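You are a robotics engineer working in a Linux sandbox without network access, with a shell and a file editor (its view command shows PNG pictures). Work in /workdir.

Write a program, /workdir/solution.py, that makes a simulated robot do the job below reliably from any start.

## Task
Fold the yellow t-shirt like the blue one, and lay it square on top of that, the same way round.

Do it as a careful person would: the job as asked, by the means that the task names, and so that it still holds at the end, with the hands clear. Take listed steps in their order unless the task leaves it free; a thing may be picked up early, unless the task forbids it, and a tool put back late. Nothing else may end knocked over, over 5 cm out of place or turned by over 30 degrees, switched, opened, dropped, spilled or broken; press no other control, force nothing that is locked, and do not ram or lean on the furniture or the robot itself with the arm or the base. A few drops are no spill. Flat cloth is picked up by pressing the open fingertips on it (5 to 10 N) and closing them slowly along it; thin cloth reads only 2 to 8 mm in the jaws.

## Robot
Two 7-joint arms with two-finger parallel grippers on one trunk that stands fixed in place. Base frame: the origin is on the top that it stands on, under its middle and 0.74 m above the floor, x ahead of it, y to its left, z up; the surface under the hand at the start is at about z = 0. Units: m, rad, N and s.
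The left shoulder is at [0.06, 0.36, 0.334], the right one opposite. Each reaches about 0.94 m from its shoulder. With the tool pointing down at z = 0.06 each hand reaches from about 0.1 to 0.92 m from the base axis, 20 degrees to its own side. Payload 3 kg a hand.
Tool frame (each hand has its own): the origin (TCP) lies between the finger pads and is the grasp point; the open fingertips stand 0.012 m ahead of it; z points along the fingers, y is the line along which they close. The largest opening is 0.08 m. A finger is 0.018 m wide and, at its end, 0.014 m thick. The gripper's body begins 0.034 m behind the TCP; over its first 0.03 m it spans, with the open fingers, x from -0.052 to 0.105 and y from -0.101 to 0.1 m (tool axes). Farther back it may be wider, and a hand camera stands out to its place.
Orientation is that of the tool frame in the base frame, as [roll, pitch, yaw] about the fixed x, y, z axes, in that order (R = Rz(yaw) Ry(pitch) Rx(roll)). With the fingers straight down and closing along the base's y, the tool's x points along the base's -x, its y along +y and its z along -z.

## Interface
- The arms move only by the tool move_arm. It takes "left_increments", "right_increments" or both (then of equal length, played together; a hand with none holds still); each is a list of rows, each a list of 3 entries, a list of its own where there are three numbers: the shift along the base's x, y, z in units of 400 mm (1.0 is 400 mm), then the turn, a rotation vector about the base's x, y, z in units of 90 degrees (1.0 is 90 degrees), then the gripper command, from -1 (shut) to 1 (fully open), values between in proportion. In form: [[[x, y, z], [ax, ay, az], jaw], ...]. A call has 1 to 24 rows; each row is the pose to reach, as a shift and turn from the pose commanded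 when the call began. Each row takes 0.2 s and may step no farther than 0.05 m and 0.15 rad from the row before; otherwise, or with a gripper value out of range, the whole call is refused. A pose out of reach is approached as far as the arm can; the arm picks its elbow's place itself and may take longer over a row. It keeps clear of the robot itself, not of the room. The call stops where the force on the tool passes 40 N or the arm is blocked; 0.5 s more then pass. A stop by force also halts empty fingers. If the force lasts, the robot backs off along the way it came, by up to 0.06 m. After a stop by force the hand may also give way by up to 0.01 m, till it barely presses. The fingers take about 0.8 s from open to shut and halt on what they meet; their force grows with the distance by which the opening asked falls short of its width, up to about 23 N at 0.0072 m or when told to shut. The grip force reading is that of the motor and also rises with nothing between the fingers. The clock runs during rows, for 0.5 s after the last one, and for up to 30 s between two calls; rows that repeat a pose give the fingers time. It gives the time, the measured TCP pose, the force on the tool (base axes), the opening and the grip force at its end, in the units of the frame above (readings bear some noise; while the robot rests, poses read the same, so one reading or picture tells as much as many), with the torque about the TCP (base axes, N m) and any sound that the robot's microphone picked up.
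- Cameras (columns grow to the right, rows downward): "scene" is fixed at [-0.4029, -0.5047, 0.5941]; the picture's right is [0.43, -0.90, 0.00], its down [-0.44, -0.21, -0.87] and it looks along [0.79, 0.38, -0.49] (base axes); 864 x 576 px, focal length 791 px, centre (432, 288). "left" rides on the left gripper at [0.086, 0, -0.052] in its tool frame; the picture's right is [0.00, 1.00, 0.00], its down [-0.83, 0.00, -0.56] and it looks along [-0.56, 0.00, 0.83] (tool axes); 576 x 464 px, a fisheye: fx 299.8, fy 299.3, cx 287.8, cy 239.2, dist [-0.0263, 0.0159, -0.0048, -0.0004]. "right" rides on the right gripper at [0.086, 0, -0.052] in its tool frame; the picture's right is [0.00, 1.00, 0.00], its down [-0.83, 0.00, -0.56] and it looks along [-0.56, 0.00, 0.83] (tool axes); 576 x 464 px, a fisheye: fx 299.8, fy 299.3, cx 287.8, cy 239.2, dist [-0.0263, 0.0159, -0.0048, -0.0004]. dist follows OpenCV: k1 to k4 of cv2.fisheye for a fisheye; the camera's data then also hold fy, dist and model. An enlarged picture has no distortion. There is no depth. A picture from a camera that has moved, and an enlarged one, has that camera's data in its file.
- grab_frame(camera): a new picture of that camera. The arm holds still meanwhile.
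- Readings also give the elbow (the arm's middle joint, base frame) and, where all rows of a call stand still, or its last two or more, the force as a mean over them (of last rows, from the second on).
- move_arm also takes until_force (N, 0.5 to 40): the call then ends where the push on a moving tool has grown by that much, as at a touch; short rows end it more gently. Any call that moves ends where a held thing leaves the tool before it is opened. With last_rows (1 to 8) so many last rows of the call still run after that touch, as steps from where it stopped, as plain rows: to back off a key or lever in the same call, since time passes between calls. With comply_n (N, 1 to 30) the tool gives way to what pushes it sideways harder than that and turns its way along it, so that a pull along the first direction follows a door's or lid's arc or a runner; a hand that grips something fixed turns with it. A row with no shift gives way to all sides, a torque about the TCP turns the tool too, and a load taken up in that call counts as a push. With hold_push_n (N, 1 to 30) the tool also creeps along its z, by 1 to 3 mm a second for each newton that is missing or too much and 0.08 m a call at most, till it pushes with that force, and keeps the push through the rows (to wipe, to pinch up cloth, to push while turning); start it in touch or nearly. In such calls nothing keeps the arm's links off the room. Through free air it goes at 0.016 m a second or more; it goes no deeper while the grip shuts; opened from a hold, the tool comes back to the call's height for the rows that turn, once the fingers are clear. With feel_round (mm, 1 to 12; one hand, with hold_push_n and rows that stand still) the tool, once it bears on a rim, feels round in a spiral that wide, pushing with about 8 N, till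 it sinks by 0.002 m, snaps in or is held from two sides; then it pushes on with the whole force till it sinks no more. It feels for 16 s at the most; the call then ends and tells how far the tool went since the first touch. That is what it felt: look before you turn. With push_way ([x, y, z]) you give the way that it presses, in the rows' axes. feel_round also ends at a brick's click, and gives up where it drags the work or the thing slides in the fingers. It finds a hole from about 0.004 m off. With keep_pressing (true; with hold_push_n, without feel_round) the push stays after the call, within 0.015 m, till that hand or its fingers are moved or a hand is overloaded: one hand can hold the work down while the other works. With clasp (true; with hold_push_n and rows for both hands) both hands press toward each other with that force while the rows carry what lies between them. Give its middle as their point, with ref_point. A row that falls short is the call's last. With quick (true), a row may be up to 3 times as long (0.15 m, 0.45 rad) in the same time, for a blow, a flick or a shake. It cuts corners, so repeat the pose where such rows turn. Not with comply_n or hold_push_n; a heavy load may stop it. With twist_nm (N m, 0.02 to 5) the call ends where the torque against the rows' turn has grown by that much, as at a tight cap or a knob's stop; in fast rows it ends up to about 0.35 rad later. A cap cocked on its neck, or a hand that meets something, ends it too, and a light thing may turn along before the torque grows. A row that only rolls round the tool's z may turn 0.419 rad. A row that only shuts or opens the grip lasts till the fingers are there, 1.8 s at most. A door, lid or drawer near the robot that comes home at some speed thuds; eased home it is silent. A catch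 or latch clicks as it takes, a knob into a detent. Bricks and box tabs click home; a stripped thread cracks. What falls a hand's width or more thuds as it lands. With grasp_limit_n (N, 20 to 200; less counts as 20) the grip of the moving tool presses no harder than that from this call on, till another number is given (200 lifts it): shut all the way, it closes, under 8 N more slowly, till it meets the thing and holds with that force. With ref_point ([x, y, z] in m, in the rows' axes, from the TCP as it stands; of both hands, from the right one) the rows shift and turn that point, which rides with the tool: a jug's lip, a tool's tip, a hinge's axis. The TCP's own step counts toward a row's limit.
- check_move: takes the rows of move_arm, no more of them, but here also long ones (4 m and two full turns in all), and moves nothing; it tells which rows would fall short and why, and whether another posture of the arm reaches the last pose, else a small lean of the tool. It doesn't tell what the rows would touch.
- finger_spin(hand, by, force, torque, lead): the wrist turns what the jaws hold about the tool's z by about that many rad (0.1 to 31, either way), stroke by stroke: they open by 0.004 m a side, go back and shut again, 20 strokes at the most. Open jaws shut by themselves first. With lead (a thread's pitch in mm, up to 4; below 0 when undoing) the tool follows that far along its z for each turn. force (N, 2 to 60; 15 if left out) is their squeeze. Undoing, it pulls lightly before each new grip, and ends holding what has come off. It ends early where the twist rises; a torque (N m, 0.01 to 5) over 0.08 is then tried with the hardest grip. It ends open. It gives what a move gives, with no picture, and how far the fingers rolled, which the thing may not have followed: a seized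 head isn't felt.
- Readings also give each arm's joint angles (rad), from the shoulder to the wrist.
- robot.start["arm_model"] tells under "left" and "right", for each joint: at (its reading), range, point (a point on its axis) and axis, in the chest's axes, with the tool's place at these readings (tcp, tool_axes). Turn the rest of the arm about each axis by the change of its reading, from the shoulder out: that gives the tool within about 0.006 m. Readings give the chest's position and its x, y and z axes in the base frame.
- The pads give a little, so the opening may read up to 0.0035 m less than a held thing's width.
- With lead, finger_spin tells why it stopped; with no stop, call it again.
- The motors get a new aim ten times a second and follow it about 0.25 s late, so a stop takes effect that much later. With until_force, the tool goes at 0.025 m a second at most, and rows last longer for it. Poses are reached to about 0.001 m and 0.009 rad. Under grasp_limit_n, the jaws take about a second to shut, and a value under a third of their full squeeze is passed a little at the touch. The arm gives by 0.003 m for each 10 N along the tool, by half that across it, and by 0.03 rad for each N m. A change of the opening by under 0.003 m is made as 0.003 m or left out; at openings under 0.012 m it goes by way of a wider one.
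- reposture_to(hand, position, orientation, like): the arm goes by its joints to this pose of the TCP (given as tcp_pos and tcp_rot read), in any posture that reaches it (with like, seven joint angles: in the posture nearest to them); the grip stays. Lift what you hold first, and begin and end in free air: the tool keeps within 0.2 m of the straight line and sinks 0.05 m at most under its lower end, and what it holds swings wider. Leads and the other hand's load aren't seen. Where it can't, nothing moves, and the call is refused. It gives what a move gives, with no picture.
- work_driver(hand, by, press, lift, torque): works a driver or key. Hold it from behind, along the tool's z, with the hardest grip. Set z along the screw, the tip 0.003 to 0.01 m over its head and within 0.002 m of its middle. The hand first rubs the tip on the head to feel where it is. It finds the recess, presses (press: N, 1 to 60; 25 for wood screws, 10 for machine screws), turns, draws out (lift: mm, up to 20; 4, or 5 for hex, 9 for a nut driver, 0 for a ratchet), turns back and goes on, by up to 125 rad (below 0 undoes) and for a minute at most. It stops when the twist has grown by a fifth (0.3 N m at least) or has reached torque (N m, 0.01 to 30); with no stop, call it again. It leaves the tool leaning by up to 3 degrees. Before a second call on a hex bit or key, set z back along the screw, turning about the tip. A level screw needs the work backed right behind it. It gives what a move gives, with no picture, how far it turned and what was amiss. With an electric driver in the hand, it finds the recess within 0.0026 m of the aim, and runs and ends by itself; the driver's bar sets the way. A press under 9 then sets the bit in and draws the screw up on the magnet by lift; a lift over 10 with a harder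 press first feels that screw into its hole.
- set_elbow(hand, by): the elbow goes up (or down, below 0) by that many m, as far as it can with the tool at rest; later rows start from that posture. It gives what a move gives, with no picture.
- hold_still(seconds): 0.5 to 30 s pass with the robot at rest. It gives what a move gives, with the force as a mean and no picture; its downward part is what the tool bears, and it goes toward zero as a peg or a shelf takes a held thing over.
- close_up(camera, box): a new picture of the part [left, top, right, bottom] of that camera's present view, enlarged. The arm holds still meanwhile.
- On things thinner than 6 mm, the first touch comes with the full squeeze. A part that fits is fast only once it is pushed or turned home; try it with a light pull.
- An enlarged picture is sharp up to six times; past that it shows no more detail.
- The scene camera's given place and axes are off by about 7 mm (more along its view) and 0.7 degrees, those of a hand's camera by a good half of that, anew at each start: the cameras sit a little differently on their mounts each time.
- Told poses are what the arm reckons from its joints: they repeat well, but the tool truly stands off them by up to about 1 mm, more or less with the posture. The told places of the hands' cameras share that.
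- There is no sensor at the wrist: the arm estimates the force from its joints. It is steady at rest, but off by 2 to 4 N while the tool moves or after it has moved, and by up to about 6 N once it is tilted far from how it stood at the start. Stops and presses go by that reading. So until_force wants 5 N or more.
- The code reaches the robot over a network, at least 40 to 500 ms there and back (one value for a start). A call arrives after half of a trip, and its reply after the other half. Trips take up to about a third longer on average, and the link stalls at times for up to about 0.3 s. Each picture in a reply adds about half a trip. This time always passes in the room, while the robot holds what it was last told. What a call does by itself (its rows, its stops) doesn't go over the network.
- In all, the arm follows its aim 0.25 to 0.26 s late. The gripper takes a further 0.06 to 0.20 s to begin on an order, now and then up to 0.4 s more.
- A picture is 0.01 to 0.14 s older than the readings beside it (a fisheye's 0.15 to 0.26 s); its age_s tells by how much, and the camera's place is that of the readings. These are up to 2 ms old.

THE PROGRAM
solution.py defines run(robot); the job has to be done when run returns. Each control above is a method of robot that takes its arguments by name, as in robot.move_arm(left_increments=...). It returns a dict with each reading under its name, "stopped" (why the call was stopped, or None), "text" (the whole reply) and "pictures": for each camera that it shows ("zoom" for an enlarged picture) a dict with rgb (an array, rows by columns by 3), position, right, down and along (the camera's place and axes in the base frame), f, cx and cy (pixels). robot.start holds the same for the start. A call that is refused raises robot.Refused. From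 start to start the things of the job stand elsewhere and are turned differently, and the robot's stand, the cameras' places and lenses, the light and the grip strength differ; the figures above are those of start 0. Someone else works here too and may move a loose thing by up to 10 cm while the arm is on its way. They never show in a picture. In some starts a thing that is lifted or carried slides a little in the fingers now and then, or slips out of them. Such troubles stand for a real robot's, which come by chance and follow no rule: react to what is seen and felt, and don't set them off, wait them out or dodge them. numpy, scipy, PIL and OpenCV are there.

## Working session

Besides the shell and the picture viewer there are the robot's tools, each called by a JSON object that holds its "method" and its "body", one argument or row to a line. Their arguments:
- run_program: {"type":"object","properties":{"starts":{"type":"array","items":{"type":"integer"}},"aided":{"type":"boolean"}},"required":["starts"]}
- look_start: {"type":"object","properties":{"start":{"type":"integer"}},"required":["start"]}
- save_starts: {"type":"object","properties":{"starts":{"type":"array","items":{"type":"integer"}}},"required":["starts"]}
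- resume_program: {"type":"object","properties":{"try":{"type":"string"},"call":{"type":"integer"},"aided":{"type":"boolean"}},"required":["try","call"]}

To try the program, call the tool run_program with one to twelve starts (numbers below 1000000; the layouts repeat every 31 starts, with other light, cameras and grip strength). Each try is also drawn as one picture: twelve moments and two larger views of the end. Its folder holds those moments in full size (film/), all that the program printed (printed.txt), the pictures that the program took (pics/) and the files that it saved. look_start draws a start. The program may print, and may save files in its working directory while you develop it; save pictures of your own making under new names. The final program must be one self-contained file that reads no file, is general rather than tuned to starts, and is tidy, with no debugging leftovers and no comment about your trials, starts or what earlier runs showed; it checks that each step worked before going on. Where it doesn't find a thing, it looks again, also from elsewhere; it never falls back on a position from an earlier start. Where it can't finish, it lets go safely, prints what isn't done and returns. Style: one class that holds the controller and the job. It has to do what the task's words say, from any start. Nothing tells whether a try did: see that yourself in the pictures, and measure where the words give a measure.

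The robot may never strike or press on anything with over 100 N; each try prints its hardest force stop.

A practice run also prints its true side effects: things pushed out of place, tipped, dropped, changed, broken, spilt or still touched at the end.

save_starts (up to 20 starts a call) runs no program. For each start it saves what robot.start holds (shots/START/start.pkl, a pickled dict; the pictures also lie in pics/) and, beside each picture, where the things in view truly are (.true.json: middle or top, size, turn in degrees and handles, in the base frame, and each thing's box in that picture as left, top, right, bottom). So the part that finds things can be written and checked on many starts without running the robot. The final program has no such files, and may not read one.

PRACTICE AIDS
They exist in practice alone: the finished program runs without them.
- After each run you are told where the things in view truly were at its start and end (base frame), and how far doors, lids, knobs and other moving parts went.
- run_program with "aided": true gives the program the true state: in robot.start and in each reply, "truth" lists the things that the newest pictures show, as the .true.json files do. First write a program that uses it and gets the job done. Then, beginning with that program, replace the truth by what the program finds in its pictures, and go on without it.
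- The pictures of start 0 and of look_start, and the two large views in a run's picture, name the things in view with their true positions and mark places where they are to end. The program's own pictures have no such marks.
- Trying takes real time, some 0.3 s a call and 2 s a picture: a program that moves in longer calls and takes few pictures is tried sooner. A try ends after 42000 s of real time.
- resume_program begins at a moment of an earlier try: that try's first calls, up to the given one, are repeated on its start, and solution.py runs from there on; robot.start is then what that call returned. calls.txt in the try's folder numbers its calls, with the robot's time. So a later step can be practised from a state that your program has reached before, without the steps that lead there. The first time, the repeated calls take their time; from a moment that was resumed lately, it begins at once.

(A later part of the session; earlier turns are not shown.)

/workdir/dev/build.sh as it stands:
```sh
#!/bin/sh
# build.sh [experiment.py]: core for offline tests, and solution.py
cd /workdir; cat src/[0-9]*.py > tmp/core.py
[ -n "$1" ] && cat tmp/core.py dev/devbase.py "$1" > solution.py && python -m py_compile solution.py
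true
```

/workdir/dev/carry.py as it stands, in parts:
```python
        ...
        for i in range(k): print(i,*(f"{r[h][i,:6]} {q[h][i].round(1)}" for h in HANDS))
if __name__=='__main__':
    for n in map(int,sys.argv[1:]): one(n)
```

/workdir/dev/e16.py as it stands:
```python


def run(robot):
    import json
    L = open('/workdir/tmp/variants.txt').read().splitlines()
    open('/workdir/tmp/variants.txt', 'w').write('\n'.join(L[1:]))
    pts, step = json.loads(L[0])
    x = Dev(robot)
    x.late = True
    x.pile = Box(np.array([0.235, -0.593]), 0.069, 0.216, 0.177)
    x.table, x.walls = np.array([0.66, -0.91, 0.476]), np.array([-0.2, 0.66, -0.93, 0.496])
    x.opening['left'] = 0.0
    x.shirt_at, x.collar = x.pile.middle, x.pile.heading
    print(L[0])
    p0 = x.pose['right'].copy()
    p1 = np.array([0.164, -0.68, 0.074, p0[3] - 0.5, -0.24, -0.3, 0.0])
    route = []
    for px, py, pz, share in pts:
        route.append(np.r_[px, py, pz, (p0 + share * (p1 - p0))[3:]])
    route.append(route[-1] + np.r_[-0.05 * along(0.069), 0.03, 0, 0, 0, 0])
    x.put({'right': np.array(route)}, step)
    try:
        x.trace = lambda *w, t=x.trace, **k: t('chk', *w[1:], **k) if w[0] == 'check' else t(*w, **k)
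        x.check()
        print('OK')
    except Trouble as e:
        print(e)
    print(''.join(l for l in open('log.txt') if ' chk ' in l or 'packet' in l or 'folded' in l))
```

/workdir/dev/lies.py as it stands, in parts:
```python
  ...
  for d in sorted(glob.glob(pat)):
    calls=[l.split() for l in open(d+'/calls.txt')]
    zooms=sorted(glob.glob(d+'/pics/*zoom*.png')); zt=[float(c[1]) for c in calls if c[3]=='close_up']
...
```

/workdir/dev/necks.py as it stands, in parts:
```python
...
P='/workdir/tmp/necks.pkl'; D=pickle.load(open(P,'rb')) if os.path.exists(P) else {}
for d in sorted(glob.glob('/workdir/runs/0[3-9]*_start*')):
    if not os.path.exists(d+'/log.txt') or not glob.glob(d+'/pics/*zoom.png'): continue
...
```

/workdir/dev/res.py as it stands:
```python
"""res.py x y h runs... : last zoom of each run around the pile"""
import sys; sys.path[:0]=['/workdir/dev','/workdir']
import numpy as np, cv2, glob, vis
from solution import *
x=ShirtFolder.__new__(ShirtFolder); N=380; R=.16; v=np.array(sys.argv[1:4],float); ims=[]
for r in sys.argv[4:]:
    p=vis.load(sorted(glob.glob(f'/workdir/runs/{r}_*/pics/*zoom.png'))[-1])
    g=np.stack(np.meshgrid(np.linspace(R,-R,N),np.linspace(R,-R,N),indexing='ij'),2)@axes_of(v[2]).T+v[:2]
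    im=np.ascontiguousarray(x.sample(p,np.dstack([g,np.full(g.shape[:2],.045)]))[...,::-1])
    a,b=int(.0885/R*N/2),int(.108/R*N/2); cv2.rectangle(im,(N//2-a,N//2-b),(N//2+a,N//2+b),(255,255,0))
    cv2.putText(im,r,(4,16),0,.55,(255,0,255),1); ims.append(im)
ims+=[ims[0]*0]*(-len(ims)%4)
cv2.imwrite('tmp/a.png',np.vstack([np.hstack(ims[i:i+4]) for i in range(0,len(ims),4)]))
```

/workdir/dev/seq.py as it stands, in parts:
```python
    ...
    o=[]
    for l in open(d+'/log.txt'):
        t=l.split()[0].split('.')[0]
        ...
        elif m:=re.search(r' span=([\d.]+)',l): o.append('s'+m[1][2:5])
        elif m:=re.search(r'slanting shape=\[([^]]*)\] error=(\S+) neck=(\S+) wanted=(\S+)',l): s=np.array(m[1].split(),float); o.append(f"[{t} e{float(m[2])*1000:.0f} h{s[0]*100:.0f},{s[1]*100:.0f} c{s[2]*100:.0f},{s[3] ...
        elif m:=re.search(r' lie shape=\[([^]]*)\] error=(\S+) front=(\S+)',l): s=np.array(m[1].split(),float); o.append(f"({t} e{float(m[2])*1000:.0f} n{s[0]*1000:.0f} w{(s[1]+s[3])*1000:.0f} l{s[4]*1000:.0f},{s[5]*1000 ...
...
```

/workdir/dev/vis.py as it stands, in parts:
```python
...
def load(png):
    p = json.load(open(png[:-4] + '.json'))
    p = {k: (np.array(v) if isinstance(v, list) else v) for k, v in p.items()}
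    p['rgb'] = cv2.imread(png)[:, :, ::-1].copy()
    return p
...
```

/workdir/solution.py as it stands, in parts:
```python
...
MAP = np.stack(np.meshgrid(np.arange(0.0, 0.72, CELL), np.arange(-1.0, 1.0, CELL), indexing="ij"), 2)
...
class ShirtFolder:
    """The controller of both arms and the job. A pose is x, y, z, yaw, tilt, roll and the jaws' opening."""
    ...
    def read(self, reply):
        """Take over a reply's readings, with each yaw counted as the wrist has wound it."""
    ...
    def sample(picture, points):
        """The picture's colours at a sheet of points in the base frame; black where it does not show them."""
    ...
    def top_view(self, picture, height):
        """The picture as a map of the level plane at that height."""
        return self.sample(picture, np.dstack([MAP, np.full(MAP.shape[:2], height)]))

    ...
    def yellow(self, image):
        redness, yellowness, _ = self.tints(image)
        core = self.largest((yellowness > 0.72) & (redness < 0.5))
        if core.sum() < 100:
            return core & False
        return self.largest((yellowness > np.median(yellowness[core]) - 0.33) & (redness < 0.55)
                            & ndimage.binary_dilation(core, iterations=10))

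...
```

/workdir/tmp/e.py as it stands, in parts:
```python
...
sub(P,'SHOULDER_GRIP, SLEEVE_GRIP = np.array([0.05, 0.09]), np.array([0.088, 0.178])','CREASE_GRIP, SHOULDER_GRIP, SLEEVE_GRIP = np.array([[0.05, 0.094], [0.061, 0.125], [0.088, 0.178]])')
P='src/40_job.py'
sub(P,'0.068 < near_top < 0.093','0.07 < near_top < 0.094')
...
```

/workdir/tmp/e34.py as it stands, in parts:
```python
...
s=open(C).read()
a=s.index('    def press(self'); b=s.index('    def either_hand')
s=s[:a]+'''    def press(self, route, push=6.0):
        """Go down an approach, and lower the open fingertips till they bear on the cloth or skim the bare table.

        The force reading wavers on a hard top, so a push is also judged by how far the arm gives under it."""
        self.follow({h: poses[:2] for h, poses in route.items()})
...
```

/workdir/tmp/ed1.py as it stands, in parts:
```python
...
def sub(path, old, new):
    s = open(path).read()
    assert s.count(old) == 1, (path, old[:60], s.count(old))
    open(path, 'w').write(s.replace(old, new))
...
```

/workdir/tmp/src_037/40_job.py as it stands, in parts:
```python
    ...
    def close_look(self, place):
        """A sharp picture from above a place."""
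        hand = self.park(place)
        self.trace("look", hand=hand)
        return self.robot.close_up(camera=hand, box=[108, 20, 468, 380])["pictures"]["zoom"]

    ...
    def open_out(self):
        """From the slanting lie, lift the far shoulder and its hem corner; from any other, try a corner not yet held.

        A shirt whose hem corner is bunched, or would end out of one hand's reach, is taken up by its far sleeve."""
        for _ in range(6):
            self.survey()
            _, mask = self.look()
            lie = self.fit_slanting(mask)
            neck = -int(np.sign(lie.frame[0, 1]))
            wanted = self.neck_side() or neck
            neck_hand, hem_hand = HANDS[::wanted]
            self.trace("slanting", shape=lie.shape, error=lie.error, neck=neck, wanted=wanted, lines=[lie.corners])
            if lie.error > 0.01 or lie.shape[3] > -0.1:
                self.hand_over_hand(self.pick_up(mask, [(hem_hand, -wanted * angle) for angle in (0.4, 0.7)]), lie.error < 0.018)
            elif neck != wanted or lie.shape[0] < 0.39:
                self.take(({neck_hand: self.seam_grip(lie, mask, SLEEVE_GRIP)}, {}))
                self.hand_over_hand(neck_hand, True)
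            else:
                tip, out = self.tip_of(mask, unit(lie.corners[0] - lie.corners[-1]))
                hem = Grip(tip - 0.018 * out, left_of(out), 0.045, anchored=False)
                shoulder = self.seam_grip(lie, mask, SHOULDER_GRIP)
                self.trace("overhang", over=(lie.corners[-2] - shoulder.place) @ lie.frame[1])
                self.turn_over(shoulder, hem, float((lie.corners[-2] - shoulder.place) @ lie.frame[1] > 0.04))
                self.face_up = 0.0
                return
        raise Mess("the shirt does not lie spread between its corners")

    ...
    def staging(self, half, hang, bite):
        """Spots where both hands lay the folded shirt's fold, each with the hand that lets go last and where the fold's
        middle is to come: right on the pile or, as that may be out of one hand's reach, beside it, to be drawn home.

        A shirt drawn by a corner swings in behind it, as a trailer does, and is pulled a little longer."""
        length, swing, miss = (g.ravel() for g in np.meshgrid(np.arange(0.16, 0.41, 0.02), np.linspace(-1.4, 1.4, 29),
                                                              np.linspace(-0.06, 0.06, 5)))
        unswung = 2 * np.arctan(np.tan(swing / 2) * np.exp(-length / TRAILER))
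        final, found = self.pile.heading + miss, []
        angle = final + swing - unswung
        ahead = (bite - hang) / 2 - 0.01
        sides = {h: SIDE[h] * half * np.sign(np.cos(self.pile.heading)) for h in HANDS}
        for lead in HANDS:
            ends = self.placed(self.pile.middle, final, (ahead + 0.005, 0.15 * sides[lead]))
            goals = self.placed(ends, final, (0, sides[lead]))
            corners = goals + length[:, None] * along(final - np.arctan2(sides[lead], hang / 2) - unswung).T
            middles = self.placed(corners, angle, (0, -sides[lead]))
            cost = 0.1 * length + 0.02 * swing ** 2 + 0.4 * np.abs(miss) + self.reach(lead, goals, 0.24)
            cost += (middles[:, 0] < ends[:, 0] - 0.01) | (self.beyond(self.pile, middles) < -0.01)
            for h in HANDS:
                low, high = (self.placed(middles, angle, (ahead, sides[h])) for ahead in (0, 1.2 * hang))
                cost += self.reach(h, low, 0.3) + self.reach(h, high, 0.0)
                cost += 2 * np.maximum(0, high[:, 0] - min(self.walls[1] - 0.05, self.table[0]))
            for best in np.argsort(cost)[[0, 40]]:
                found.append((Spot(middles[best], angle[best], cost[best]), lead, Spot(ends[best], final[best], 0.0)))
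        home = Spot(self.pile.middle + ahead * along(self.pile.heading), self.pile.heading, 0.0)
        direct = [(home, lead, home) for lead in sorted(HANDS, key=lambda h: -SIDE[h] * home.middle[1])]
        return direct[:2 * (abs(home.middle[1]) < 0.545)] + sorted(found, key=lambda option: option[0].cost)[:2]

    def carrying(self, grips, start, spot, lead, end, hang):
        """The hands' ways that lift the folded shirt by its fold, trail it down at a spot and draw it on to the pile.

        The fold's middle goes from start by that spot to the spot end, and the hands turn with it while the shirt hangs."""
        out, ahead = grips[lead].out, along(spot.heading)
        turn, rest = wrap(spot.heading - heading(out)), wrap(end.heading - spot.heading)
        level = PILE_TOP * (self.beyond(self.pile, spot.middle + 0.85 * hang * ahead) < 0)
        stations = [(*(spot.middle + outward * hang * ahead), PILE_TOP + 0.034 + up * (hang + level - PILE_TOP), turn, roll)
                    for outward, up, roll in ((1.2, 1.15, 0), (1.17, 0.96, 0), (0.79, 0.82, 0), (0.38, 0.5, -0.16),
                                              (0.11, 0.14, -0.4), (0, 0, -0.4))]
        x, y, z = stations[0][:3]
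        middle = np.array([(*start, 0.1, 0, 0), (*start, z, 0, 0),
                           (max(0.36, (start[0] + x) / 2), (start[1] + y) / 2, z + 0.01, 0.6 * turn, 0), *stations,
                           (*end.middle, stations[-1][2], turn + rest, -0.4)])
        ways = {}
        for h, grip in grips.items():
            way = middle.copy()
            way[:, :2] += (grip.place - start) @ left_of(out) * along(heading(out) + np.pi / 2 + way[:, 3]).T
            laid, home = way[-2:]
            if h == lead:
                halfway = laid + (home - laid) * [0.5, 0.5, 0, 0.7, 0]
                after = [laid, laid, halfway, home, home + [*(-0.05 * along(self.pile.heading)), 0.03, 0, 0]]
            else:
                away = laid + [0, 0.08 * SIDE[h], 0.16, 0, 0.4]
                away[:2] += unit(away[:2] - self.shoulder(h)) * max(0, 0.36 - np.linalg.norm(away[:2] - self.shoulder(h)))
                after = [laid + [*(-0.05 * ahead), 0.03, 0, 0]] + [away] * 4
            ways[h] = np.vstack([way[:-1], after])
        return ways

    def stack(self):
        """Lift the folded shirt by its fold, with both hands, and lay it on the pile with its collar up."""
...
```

{"method": "resume_program", "body": {
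  "try": "037_start62",
  "call": 141
}}

```text
start 62: the program ran to its end; ended at 393 s after 10 calls; force stops 0; side effects: none; picture: runs/047_start62/film.png
truly, at the start (base frame, m): yellow t-shirt middle [0.261, -0.151, 0.022], its own corners (two of the hem, then the upper outer ends) [[0.22, -0.189, 0.003], [0.263, -0.144, 0.002], [0.311, -0.2, 0.001], [0.184, -0.055, 0.002]], the middle of its top edge [0.294, -0.104, 0.002], 22% lying open; folded blue t-shirt middle [0.232, -0.598, 0.031], turned -87.0 degrees; folded white t-shirt middle [0.244, -0.592, 0.01], turned -89.0 degrees
truly, at the end (base frame, m): yellow t-shirt middle [0.23, -0.609, 0.055], its own corners (two of the hem, then the upper outer ends) [[0.331, -0.55, 0.049], [0.337, -0.693, 0.046], [0.262, -0.567, 0.053], [0.263, -0.654, 0.064]], the middle of its top edge [0.338, -0.618, 0.045], 28% lying open
[[0.045,0.04,0.1,0.05],[0.045,0.04,0.04,0.05],[0.045,0.003,0.04,0.05],[0.045,-0.004,0.055,0.05],[0.045,-0.016,0.055,0.05],[0.045,0.02,0.06,0.05],[0.045,0.035,0.1,0.05]]
[[ 0.4  -0.58  0.31 -1.23  0.38  0.12  0.06]
 [ 0.27 -0.45  0.1  -1.29  0.55 -0.    0.05]
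 [ 0.27 -0.45  0.04 -1.35  0.48 -0.    0.05]
 [ 0.27 -0.49  0.04 -1.41  0.34 -0.    0.05]
 [ 0.27 -0.5   0.06 -1.42  0.34 -0.    0.05]
 [ 0.27 -0.51  0.06 -1.41  0.31 -0.    0.05]
 [ 0.27 -0.47  0.06 -1.35  0.43 -0.    0.05]
 [ 0.27 -0.46  0.1  -1.33  0.52 -0.    0.05]]
the shirt does not lie smooth
 392.3    95 packet box=[ 0.238 -0.599  0.055  0.213  0.189] over=0.011 fill=1.001
 392.3    95 chk front=0.777 offset=[0.001 0.012] bare=0.0 rough=0.15199999511241913 miss=0.023 turn=-0.014 size=[0.226 0.209]
```

```bash
cd /workdir; python dev/res.py 0.235 -0.593 0.069 043 046 047
```

```text
(no output)
```

View /workdir/tmp/a.png

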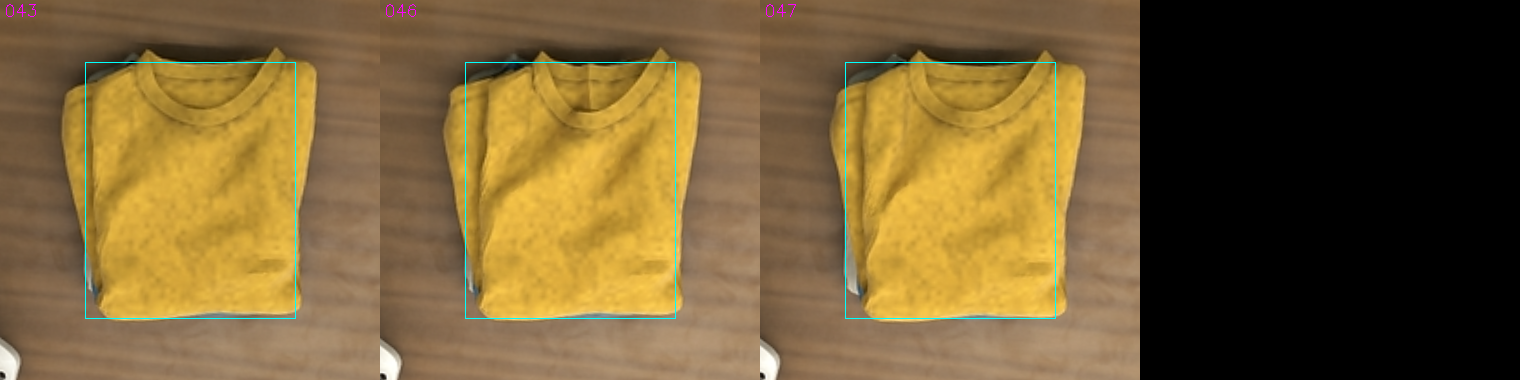

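```bash
cd /workdir && cat > tmp/variants.txt <<'E'
[[[0.38,-0.514,0.13,0.25],[0.27,-0.6,0.17,0.7],[0.16,-0.686,0.074,1]],0.02]
[[[0.296,-0.58,0.15,0.7],[0.16,-0.686,0.074,1]],0.02]
[[[0.35,-0.535,0.15,0.25],[0.25,-0.615,0.2,0.7],[0.19,-0.662,0.11,0.9],[0.16,-0.686,0.074,1]],0.02]
E
dev/build.sh dev/e16.py
```

```text
(no output)
```

{"method": "resume_program", "body": {
  "try": "037_start62",
  "call": 141
}}

```text
start 62: the program ran to its end; ended at 378 s after 6 calls; force stops 0; side effects: none; picture: runs/048_start62/film.png
truly, at the start (base frame, m): yellow t-shirt middle [0.261, -0.151, 0.022], its own corners (two of the hem, then the upper outer ends) [[0.22, -0.189, 0.003], [0.263, -0.144, 0.002], [0.311, -0.2, 0.001], [0.184, -0.055, 0.002]], the middle of its top edge [0.294, -0.104, 0.002], 22% lying open; folded blue t-shirt middle [0.232, -0.598, 0.031], turned -87.0 degrees; folded white t-shirt middle [0.244, -0.592, 0.01], turned -89.0 degrees
truly, at the end (base frame, m): yellow t-shirt middle [0.225, -0.597, 0.055], its own corners (two of the hem, then the upper outer ends) [[0.319, -0.533, 0.048], [0.341, -0.668, 0.056], [0.254, -0.549, 0.058], [0.262, -0.635, 0.062]], the middle of its top edge [0.336, -0.594, 0.044], 27% lying open
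[[[0.38,-0.514,0.13,0.25],[0.27,-0.6,0.17,0.7],[0.16,-0.686,0.074,1]],0.02]
OK
 377.3    69 packet box=[ 0.235 -0.588  0.144  0.216  0.187] over=0.008 fill=0.992
 377.3    69 chk front=0.834 offset=[0.001 0.007] bare=0.0 rough=0.12399999797344208 miss=0.02 turn=0.075 size=[0.226 0.201]
```

{"method": "resume_program", "body": {
  "try": "037_start62",
  "call": 141
}}

```text
start 62: the program ran to its end; ended at 377 s after 6 calls; force stops 0; side effects: none; picture: runs/049_start62/film.png
truly, at the start (base frame, m): yellow t-shirt middle [0.261, -0.151, 0.022], its own corners (two of the hem, then the upper outer ends) [[0.22, -0.189, 0.003], [0.263, -0.144, 0.002], [0.311, -0.2, 0.001], [0.184, -0.055, 0.002]], the middle of its top edge [0.294, -0.104, 0.002], 22% lying open; folded blue t-shirt middle [0.232, -0.598, 0.031], turned -87.0 degrees; folded white t-shirt middle [0.244, -0.592, 0.01], turned -89.0 degrees
truly, at the end (base frame, m): yellow t-shirt middle [0.227, -0.599, 0.055], its own corners (two of the hem, then the upper outer ends) [[0.324, -0.538, 0.048], [0.339, -0.679, 0.056], [0.257, -0.553, 0.056], [0.261, -0.638, 0.063]], the middle of its top edge [0.337, -0.598, 0.045], 27% lying open
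[[[0.296,-0.58,0.15,0.7],[0.16,-0.686,0.074,1]],0.02]
OK
 376.8    58 packet box=[ 0.237 -0.59   0.102  0.216  0.188] over=0.01 fill=0.995
 376.8    58 chk front=0.825 offset=[0.002 0.006] bare=0.0 rough=0.12700000405311584 miss=0.017 turn=0.033 size=[0.228 0.204]
```

{"method": "resume_program", "body": {
  "try": "037_start62",
  "call": 141
}}

```text
start 62: the program ran to its end; ended at 378 s after 6 calls; force stops 0; side effects: none; picture: runs/050_start62/film.png
truly, at the start (base frame, m): yellow t-shirt middle [0.261, -0.151, 0.022], its own corners (two of the hem, then the upper outer ends) [[0.22, -0.189, 0.003], [0.263, -0.144, 0.002], [0.311, -0.2, 0.001], [0.184, -0.055, 0.002]], the middle of its top edge [0.294, -0.104, 0.002], 22% lying open; folded blue t-shirt middle [0.232, -0.598, 0.031], turned -87.0 degrees; folded white t-shirt middle [0.244, -0.592, 0.01], turned -89.0 degrees
truly, at the end (base frame, m): yellow t-shirt middle [0.223, -0.594, 0.056], its own corners (two of the hem, then the upper outer ends) [[0.313, -0.522, 0.046], [0.338, -0.658, 0.054], [0.247, -0.544, 0.06], [0.262, -0.63, 0.063]], the middle of its top edge [0.333, -0.585, 0.043], 26% lying open
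[[[0.35,-0.535,0.15,0.25],[0.25,-0.615,0.2,0.7],[0.19,-0.662,0.11,0.9],[0.16,-0.686,0.074,1]],0.02]
OK
 377.6    69 packet box=[ 0.233 -0.585  0.168  0.214  0.181] over=0.009 fill=0.995
 377.6    69 chk front=0.849 offset=[0.001 0.003] bare=0.0 rough=0.1080000028014183 miss=0.021 turn=0.099 size=[0.224 0.191]
```

```bash
cd /workdir; python dev/res.py 0.235 -0.593 0.069 045 048 049 050
```

```text
(no output)
```

View /workdir/tmp/a.png

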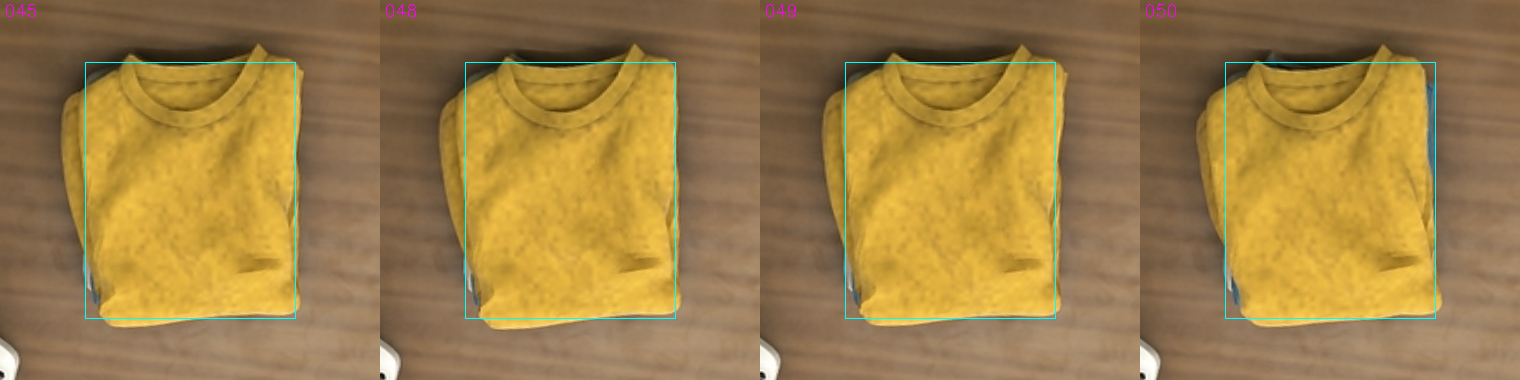

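```bash
cd /workdir && cat > tmp/variants.txt <<'E'
[[[0.27,-0.625,0.2,0.7],[0.16,-0.686,0.074,1]],0.02]
[[[0.27,-0.625,0.21,0.7],[0.195,-0.668,0.12,0.9],[0.16,-0.686,0.074,1]],0.02]
[[[0.28,-0.625,0.24,0.7],[0.2,-0.668,0.14,0.9],[0.16,-0.686,0.074,1]],0.02]
E
```

```text
(no output)
```

{"method": "resume_program", "body": {
  "try": "037_start62",
  "call": 141
}}

```text
start 62: the program ran to its end; ended at 378 s after 6 calls; force stops 0; side effects: none; picture: runs/051_start62/film.png
truly, at the start (base frame, m): yellow t-shirt middle [0.261, -0.151, 0.022], its own corners (two of the hem, then the upper outer ends) [[0.22, -0.189, 0.003], [0.263, -0.144, 0.002], [0.311, -0.2, 0.001], [0.184, -0.055, 0.002]], the middle of its top edge [0.294, -0.104, 0.002], 22% lying open; folded blue t-shirt middle [0.232, -0.598, 0.031], turned -87.0 degrees; folded white t-shirt middle [0.244, -0.592, 0.01], turned -89.0 degrees
truly, at the end (base frame, m): yellow t-shirt middle [0.237, -0.604, 0.058], its own corners (two of the hem, then the upper outer ends) [[0.336, -0.547, 0.045], [0.34, -0.682, 0.048], [0.266, -0.558, 0.06], [0.266, -0.644, 0.063]], the middle of its top edge [0.344, -0.611, 0.043], 25% lying open
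[[[0.27,-0.625,0.2,0.7],[0.16,-0.686,0.074,1]],0.02]
the shirt is not folded neatly
 377.5    67 packet box=[ 0.25  -0.596 -0.009  0.206  0.186] over=0.019 fill=0.991
```

{"method": "resume_program", "body": {
  "try": "037_start62",
  "call": 141
}}

```text
start 62: the program ran to its end; ended at 379 s after 7 calls; force stops 0; side effects: none; picture: runs/052_start62/film.png
truly, at the start (base frame, m): yellow t-shirt middle [0.261, -0.151, 0.022], its own corners (two of the hem, then the upper outer ends) [[0.22, -0.189, 0.003], [0.263, -0.144, 0.002], [0.311, -0.2, 0.001], [0.184, -0.055, 0.002]], the middle of its top edge [0.294, -0.104, 0.002], 22% lying open; folded blue t-shirt middle [0.232, -0.598, 0.031], turned -87.0 degrees; folded white t-shirt middle [0.244, -0.592, 0.01], turned -89.0 degrees
truly, at the end (base frame, m): yellow t-shirt middle [0.237, -0.603, 0.058], its own corners (two of the hem, then the upper outer ends) [[0.335, -0.544, 0.045], [0.339, -0.679, 0.049], [0.265, -0.556, 0.061], [0.268, -0.644, 0.063]], the middle of its top edge [0.344, -0.609, 0.043], 25% lying open
[[[0.27,-0.625,0.21,0.7],[0.195,-0.668,0.12,0.9],[0.16,-0.686,0.074,1]],0.02]
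the shirt is not folded neatly
 378.5    91 packet box=[ 0.25  -0.595  0.007  0.206  0.185] over=0.02 fill=0.988
```

{"method": "resume_program", "body": {
  "try": "037_start62",
  "call": 141
}}

```text
start 62: the program ran to its end; ended at 379 s after 7 calls; force stops 0; side effects: none; picture: runs/053_start62/film.png
truly, at the start (base frame, m): yellow t-shirt middle [0.261, -0.151, 0.022], its own corners (two of the hem, then the upper outer ends) [[0.22, -0.189, 0.003], [0.263, -0.144, 0.002], [0.311, -0.2, 0.001], [0.184, -0.055, 0.002]], the middle of its top edge [0.294, -0.104, 0.002], 22% lying open; folded blue t-shirt middle [0.232, -0.598, 0.031], turned -87.0 degrees; folded white t-shirt middle [0.244, -0.592, 0.01], turned -89.0 degrees
truly, at the end (base frame, m): yellow t-shirt middle [0.237, -0.607, 0.06], its own corners (two of the hem, then the upper outer ends) [[0.343, -0.548, 0.046], [0.309, -0.679, 0.049], [0.269, -0.562, 0.062], [0.272, -0.651, 0.074]], the middle of its top edge [0.345, -0.62, 0.043], 24% lying open
[[[0.28,-0.625,0.24,0.7],[0.2,-0.668,0.14,0.9],[0.16,-0.686,0.074,1]],0.02]
the shirt is not folded neatly
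 378.6    76 packet box=[ 0.248 -0.6   -0.002  0.209  0.174] over=0.029 fill=1.007
```

```bash
cd /workdir; python dev/res.py 0.235 -0.593 0.069 050 051 052 053
```

```text
(no output)
```

View /workdir/tmp/a.png

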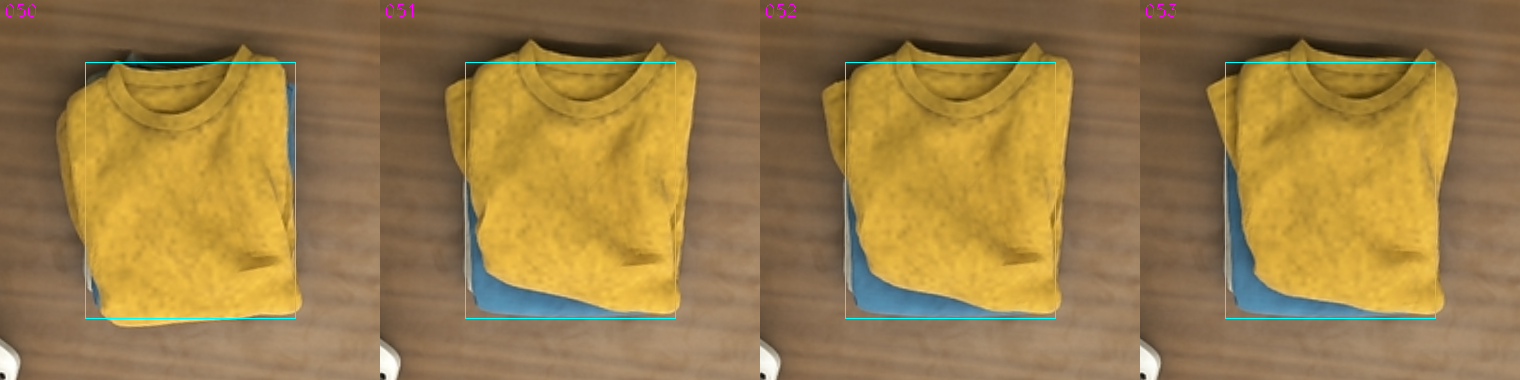

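```bash
cd /workdir && PYTHONPATH=tmp python - <<'E'
from ed1 import *
p='src/40_job.py'
sub(p,"(ahead + 0.005, 0.15 * sides[lead])","(ahead + 0.002, 0.22 * sides[lead])")
sub(p,"""                halfway = laid + (home - laid) * [0.5, 0.5, 0, 0.7, 0]
""","""                halfway = laid + (home - laid) * [0.5, 0.5, 0, 0.7, 0]
                halfway[2] += 0.22 * np.linalg.norm(home[:2] - laid[:2])
""")
E
cat > dev/slants.py <<'E'
"""collect all slanting looks of runs >=032 into tmp/slants.pkl"""
import sys,re,pickle; sys.path[:0]=['/workdir/dev','/workdir']
import numpy as np, cv2, glob, vis, os
from solution import *
x=ShirtFolder.__new__(ShirtFolder); out=[]
for d in sorted(glob.glob('/workdir/runs/0[3-9]*')):
    if int(d.split('/')[-1][:3])<32 or not os.path.exists(d+'/log.txt'): continue
    L=open(d+'/log.txt').read().splitlines()
    ts=[float(l.split()[1]) for l in open(d+'/calls.txt') if 'close_up' in l]
    zs=sorted(glob.glob(d+'/pics/*zoom.png'),key=lambda f:int(os.path.basename(f).split('_')[0]))
    for i,l in enumerate(L):
        if ' slanting ' in l:
            t=float(l.split()[0]); k=int(np.argmin(np.abs(np.array(ts)-t)))
            if k>=len(zs): continue
            sh=np.array(re.search(r'shape=\[([^]]*)',l)[1].split(),float); e=float(re.search(r'error=(\S+)',l)[1])
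            nxt=next((m for m in L[i+1:] if ' slanting ' in m or ' lie ' in m),'')
            tr=next((m for m in L[:i][::-1] if ' cross ' in m),'')
            v=x.top_view(vis.load(zs[k]),.004)
            out.append(dict(name=d.split('/')[-1].replace('start','')+f' {t:.0f}',f=zs[k],mask=x.yellow(v),shape=sh,e=e,line=l,nxt=nxt,truth=tr))
pickle.dump(out,open('tmp/slants.pkl','wb')); print(len(out))
E
python dev/slants.py; cat > dev/slantview.py <<'E'
import sys,re,pickle; sys.path[:0]=['/workdir/dev','/workdir']
import numpy as np, cv2, vis
from solution import *
x=ShirtFolder.__new__(ShirtFolder)
S=pickle.load(open('tmp/slants.pkl','rb')); W,H=400,270
def crop(s,lines=(),pts=(),text=''):
    p=vis.load(s['f']); P=MAP[s['mask']]; c=(P.min(0)+P.max(0))/2; k=0.56/W
    g=np.stack(np.meshgrid(c[0]-(np.arange(H)-H/2)*k,c[1]-(np.arange(W)-W/2)*k,indexing='ij'),2)
    im=x.sample(p,np.dstack([g,np.full(g.shape[:2],.004)])).astype(float)
    im=np.ascontiguousarray(np.clip(im*210/np.percentile(im[...,0],90),0,255).astype(np.uint8)[...,::-1])
    px=lambda q:(int((c[1]-q[1])/k+W/2),int((c[0]-q[0])/k+H/2))
    for l,col in zip(lines,[(255,255,0),(255,0,255)]): cv2.polylines(im,[np.array([px(q) for q in l])],True,col,1)
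    for q,col in zip(pts,[(0,0,255),(0,0,255),(255,0,0),(255,0,0),(0,255,0)]): cv2.circle(im,px(q),3,col,-1)
    m=re.search(r' lie .*error=(\S+)',s['nxt'])
    cv2.putText(im,f"{s['name']} e{s['e']*1e3:.0f} c{s['shape'][3]*100:.0f} >{m[1] if m else ''} {text}",(4,14),0,.45,(255,255,255),1)
    return im
def sheet(ims,C=5):
    ims=ims+[ims[0]*0]*(-len(ims)%C)
    cv2.imwrite('tmp/a.png',np.vstack([np.hstack(ims[i:i+C]) for i in range(0,len(ims),C)]))
def truth(s):
    m=re.search(r'(\[\[.*\]\]) neck (\[[^]]*\])',s['truth']); return eval(m[1])+[eval(m[2])] if m else []
if __name__=='__main__':
    T=[s for s in S if s['shape'][3]>-0.185]; print(len(T))
    sheet([crop(s,pts=truth(s)) for s in T])
E
python dev/slantview.py
```

```text
89
37
```

View /workdir/tmp/a.png

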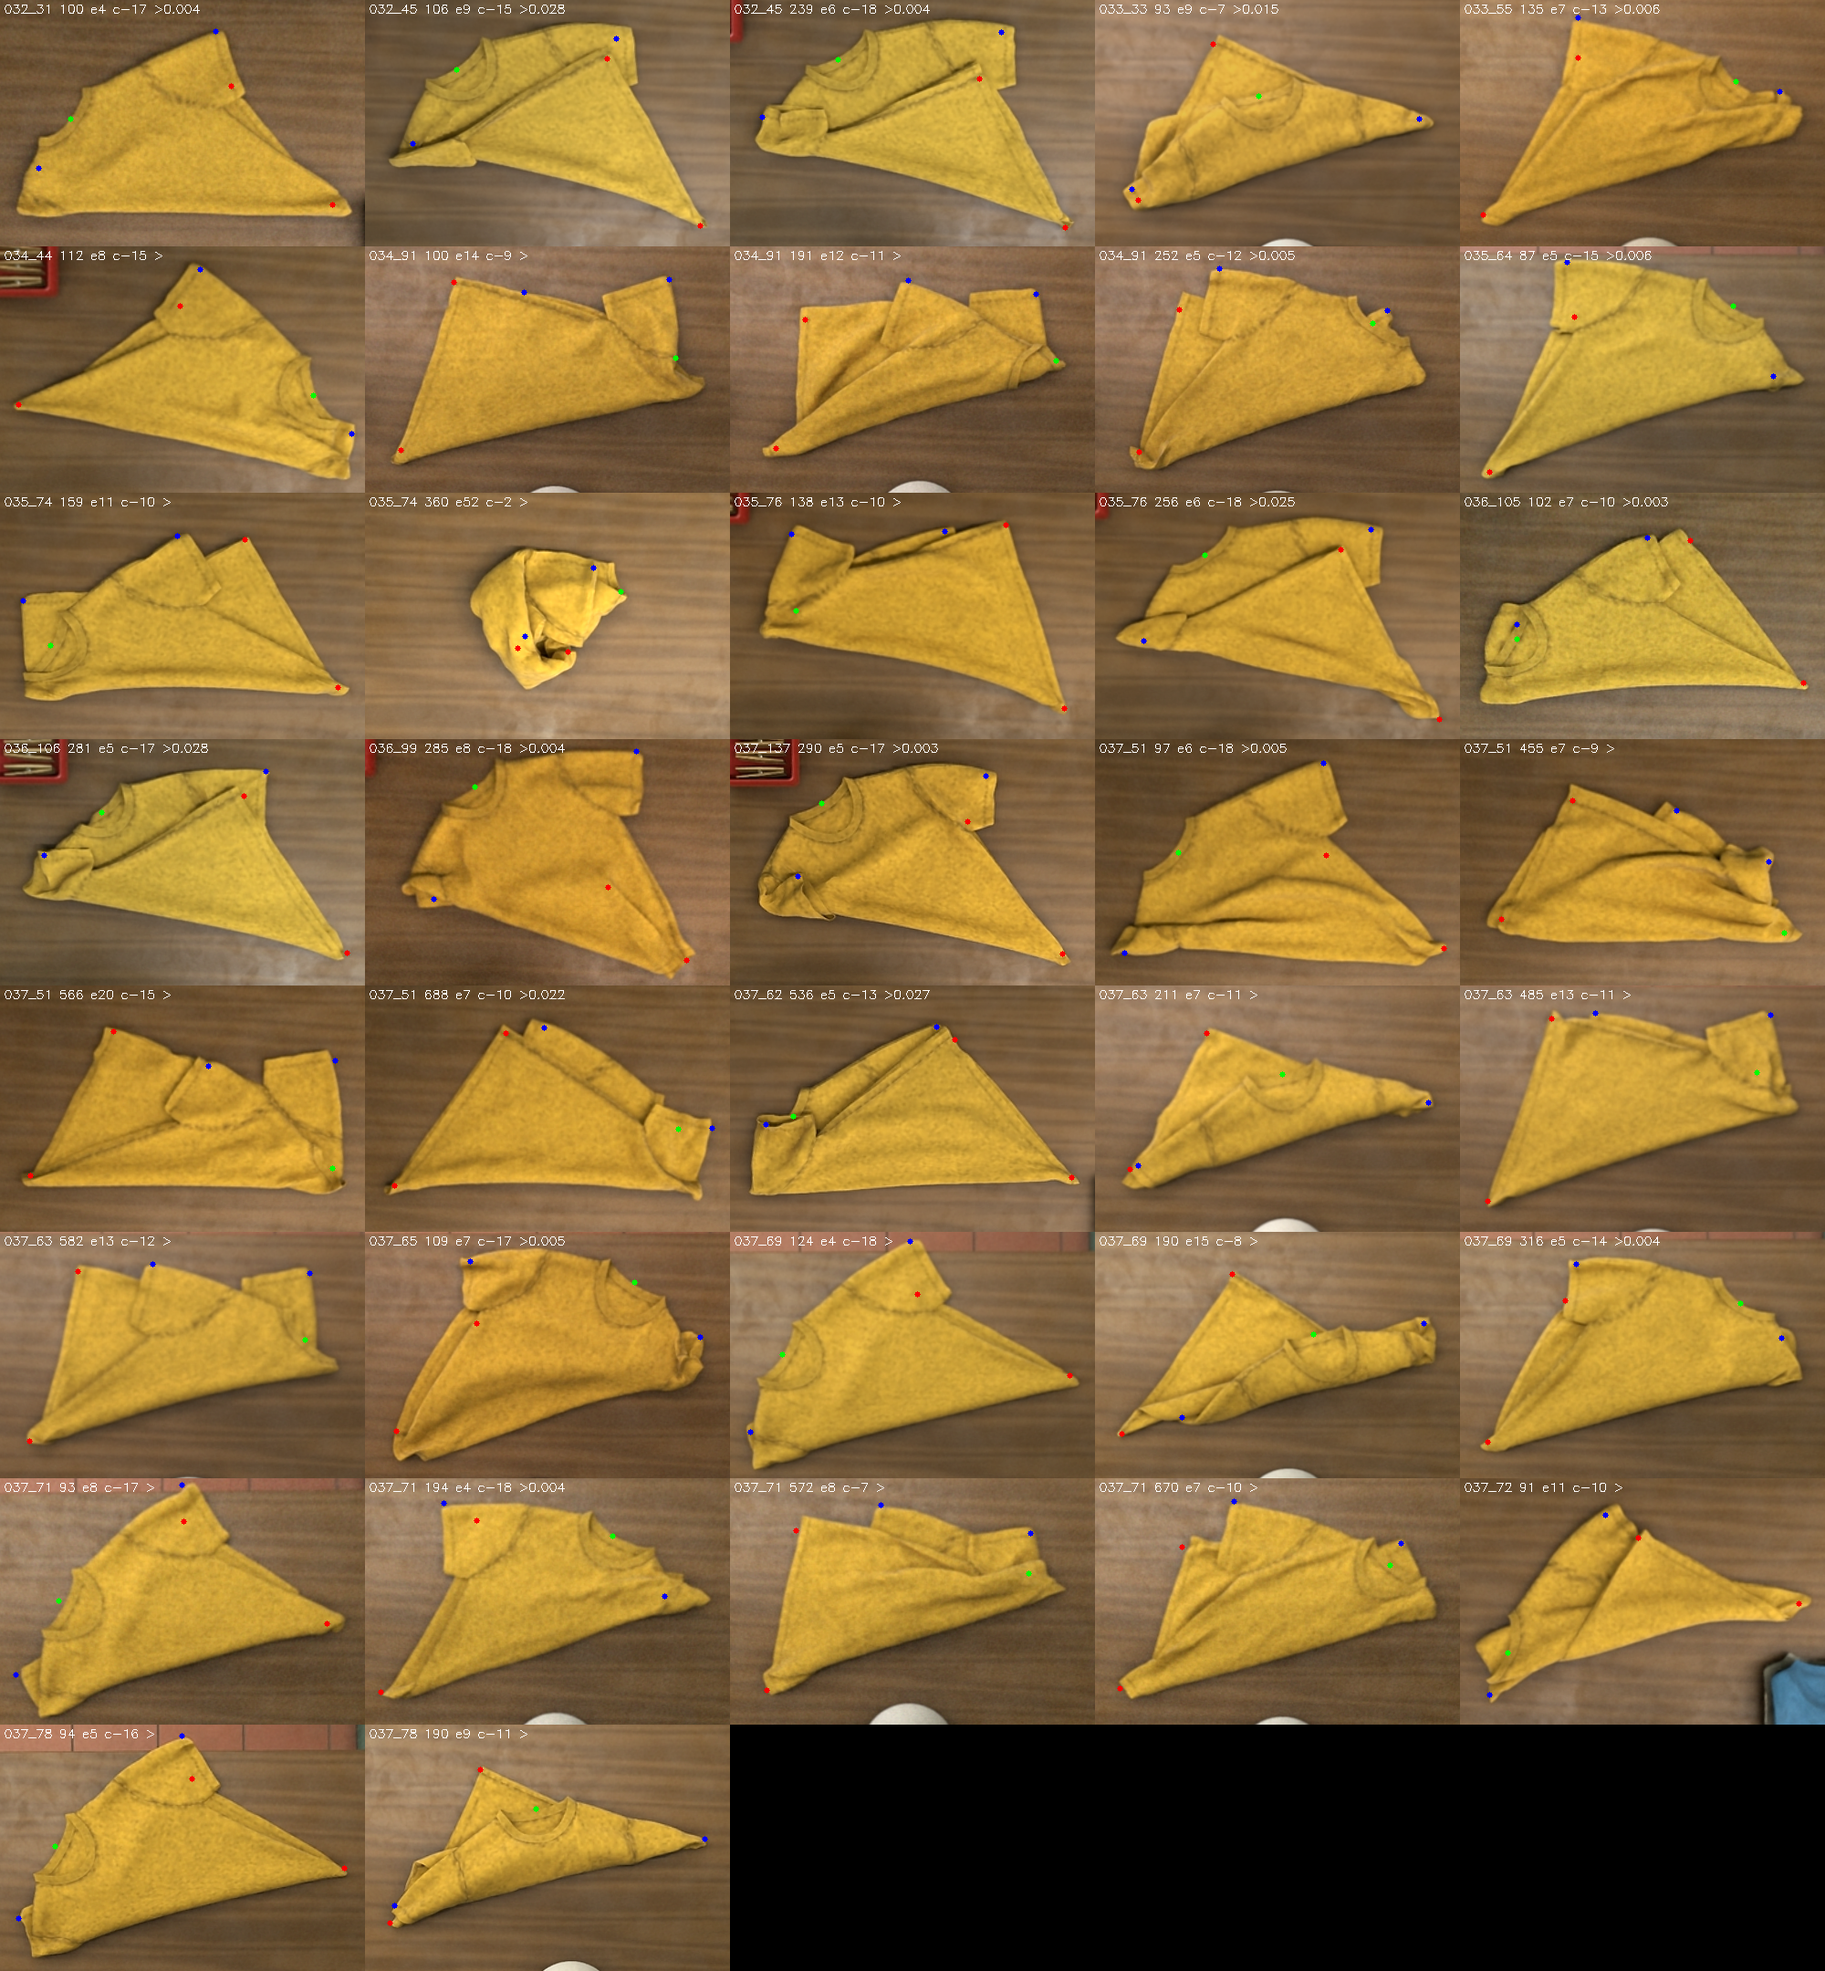

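```bash
cd /workdir && cat > dev/first.py <<'E'
import re,glob,os,numpy as np
for d in sorted(glob.glob('/workdir/runs/0[3-9]*')):
    if int(d.split('/')[-1][:3])<32 or not os.path.exists(d+'/log.txt'): continue
    L=open(d+'/log.txt').read().splitlines()
    t=next((l for l in L if ' cross ' in l),None); p=next((l for l in L if ' pinched ' in l),None); s=next((l for l in L if ' slanting ' in l),None)
    if not(t and p and s): continue
    m=re.search(r'(\[\[.*\]\]) neck (\[[^]]*\])',t); c=np.array(eval(m[1])+[eval(m[2])])[:,:2]
    P={h:np.array(re.search(h+r':\[([^]]*)',p)[1].split(),float) for h in 'lr'}; h=min(P,key=lambda h:P[h][2])
    mid=c[1]; a=np.arctan2(*(c[3]-c[2])[::-1]); v=P[h][:2]-mid; b=np.arctan2(v[1],v[0])
    n,w=map(int,re.search(r'neck=(\S+) wanted=(\S+)',s).groups()); sh=re.search(r'shape=\[([^]]*)',s)[1].split()
    k=int(d.split('start')[1])%31; cls='B' if k in(0,10,11,12,20,28) else 'C' if k in (6,13,14,19,26) else 'A'
    pin=sum(' pinched ' in l for l in L[:L.index(s)])
    print(cls,d[-12:],h,f'at {P[h][:2].round(2)} world {np.degrees(b):5.0f} heap {np.degrees((b-a)%(2*np.pi)):4.0f} r {np.linalg.norm(v):.2f} first hand ends at',"cuff" if n==(1 if h=='l' else -1) else "hem ",'OK' if n==w else '--',pin,sh[0],sh[3])
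E
python dev/first.py | sort
```

```text
A /033_start33 l at [ 0.31 -0.16] world   -43 heap   40 r 0.10 first hand ends at cuff OK 3 0.413 -0.074
A /033_start40 l at [ 0.28 -0.19] world   -56 heap    8 r 0.10 first hand ends at hem  OK 3 0.432 -0.223
A /033_start47 l at [ 0.27 -0.22] world   -69 heap    8 r 0.10 first hand ends at hem  OK 3 0.364 -0.224
A /033_start55 l at [ 0.29 -0.17] world   -41 heap    2 r 0.10 first hand ends at hem  OK 5 0.428 -0.126
A /033_start56 l at [ 0.3  -0.29] world   -64 heap    9 r 0.10 first hand ends at hem  OK 3 0.393 -0.214
A /033_start60 l at [ 0.3  -0.12] world    22 heap   98 r 0.09 first hand ends at hem  OK 3 0.414 -0.208
A /034_start86 l at [ 0.3  -0.17] world   -36 heap    6 r 0.11 first hand ends at cuff -- 3 0.406 -0.27
A /034_start91 l at [ 0.31 -0.13] world    12 heap   89 r 0.09 first hand ends at hem  OK 3 0.457 -0.086
A /035_start64 l at [ 0.31 -0.15] world   -43 heap   40 r 0.09 first hand ends at hem  OK 3 0.435 -0.149
A /036_start95 l at [ 0.31 -0.16] world   -42 heap   41 r 0.09 first hand ends at hem  OK 3 0.446 -0.234
A /037_start63 r at [ 0.32 -0.06] world    47 heap  124 r 0.10 first hand ends at hem  -- 4 0.347 -0.225
A /037_start65 l at [ 0.3  -0.23] world   -47 heap    6 r 0.10 first hand ends at hem  OK 3 0.459 -0.171
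A /037_start69 r at [ 0.28 -0.05] world    68 heap  125 r 0.10 first hand ends at hem  -- 4 0.433 -0.175
A /037_start71 r at [ 0.27 -0.03] world    61 heap  125 r 0.09 first hand ends at hem  -- 3 0.408 -0.17
A /037_start78 r at [ 0.3  -0.05] world    49 heap  126 r 0.10 first hand ends at hem  -- 3 0.418 -0.163
A /037_start84 r at [ 0.32 -0.05] world    51 heap  125 r 0.10 first hand ends at hem  -- 3 0.314 -0.233
A /037_start89 r at [ 0.27 -0.03] world    65 heap  124 r 0.10 first hand ends at hem  -- 4 0.334 -0.234
B /032_start31 l at [ 0.33 -0.18] world   -31 heap  198 r 0.08 first hand ends at cuff OK 3 0.435 -0.166
B /032_start42 l at [ 0.24 -0.12] world    12 heap  261 r 0.08 first hand ends at cuff OK 5 0.441 -0.229
B /032_start43 l at [ 0.25 -0.19] world   -28 heap  240 r 0.08 first hand ends at cuff OK 3 0.408 -0.199
B /034_start73 l at [ 0.17 -0.06] world    82 heap  330 r 0.08 first hand ends at hem  OK 3 0.414 -0.236
B /034_start90 l at [ 0.19 -0.04] world    97 heap    0 r 0.11 first hand ends at hem  OK 3 0.447 -0.212
B /035_start74 l at [ 0.26 -0.19] world   -26 heap  242 r 0.08 first hand ends at cuff OK 5 0.417 -0.1
B /036_start93 l at [ 0.34 -0.18] world   -29 heap  199 r 0.08 first hand ends at cuff OK 3 0.447 -0.222
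B /037_start51 l at [ 0.24 -0.11] world   -45 heap  180 r 0.08 first hand ends at cuff OK 3 0.458 -0.183
B /037_start62 l at [ 0.18 -0.12] world   163 heap   31 r 0.09 first hand ends at hem  OK 3 0.401 -0.212
B /037_start72 l at [ 0.3  -0.19] world   -37 heap  202 r 0.09 first hand ends at cuff OK 3 0.415 -0.099
B 035_start104 l at [ 0.16 -0.06] world    88 heap  336 r 0.08 first hand ends at hem  OK 3 0.426 -0.228
B 036_start105 l at [ 0.26 -0.19] world   -25 heap  243 r 0.08 first hand ends at cuff OK 3 0.427 -0.102
C /032_start45 r at [0.11 0.08] world  -162 heap   83 r 0.09 first hand ends at hem  OK 3 0.409 -0.151
C /032_start50 r at [0.12 0.06] world  -139 heap  122 r 0.09 first hand ends at cuff -- 3 0.403 -0.271
C /034_start37 r at [0.27 0.11] world     8 heap  254 r 0.10 first hand ends at cuff -- 5 0.435 -0.22
C /034_start44 r at [0.3  0.03] world   -22 heap  201 r 0.08 first hand ends at cuff -- 3 0.441 -0.148
C /035_start68 r at [0.26 0.11] world    10 heap  256 r 0.09 first hand ends at cuff -- 4 0.419 -0.22
C /035_start75 r at [0.3  0.04] world   -21 heap  201 r 0.08 first hand ends at cuff -- 3 0.439 -0.219
C /035_start76 r at [0.11 0.08] world  -166 heap   80 r 0.09 first hand ends at hem  OK 4 0.403 -0.102
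C /036_start99 r at [0.26 0.1 ] world     5 heap  251 r 0.09 first hand ends at cuff -- 7 0.41 -0.192
C /037_start57 l at [ 0.25 -0.03] world   -57 heap  210 r 0.08 first hand ends at cuff OK 5 0.427 -0.203
C 036_start106 r at [0.14 0.12] world   142 heap    5 r 0.10 first hand ends at cuff -- 3 0.392 -0.241
C 036_start107 r at [0.11 0.09] world  -168 heap   77 r 0.09 first hand ends at cuff -- 9 0.404 -0.234
C 037_start137 l at [ 0.21 -0.03] world   -97 heap  126 r 0.09 first hand ends at hem  -- 3 0.355 -0.265
```

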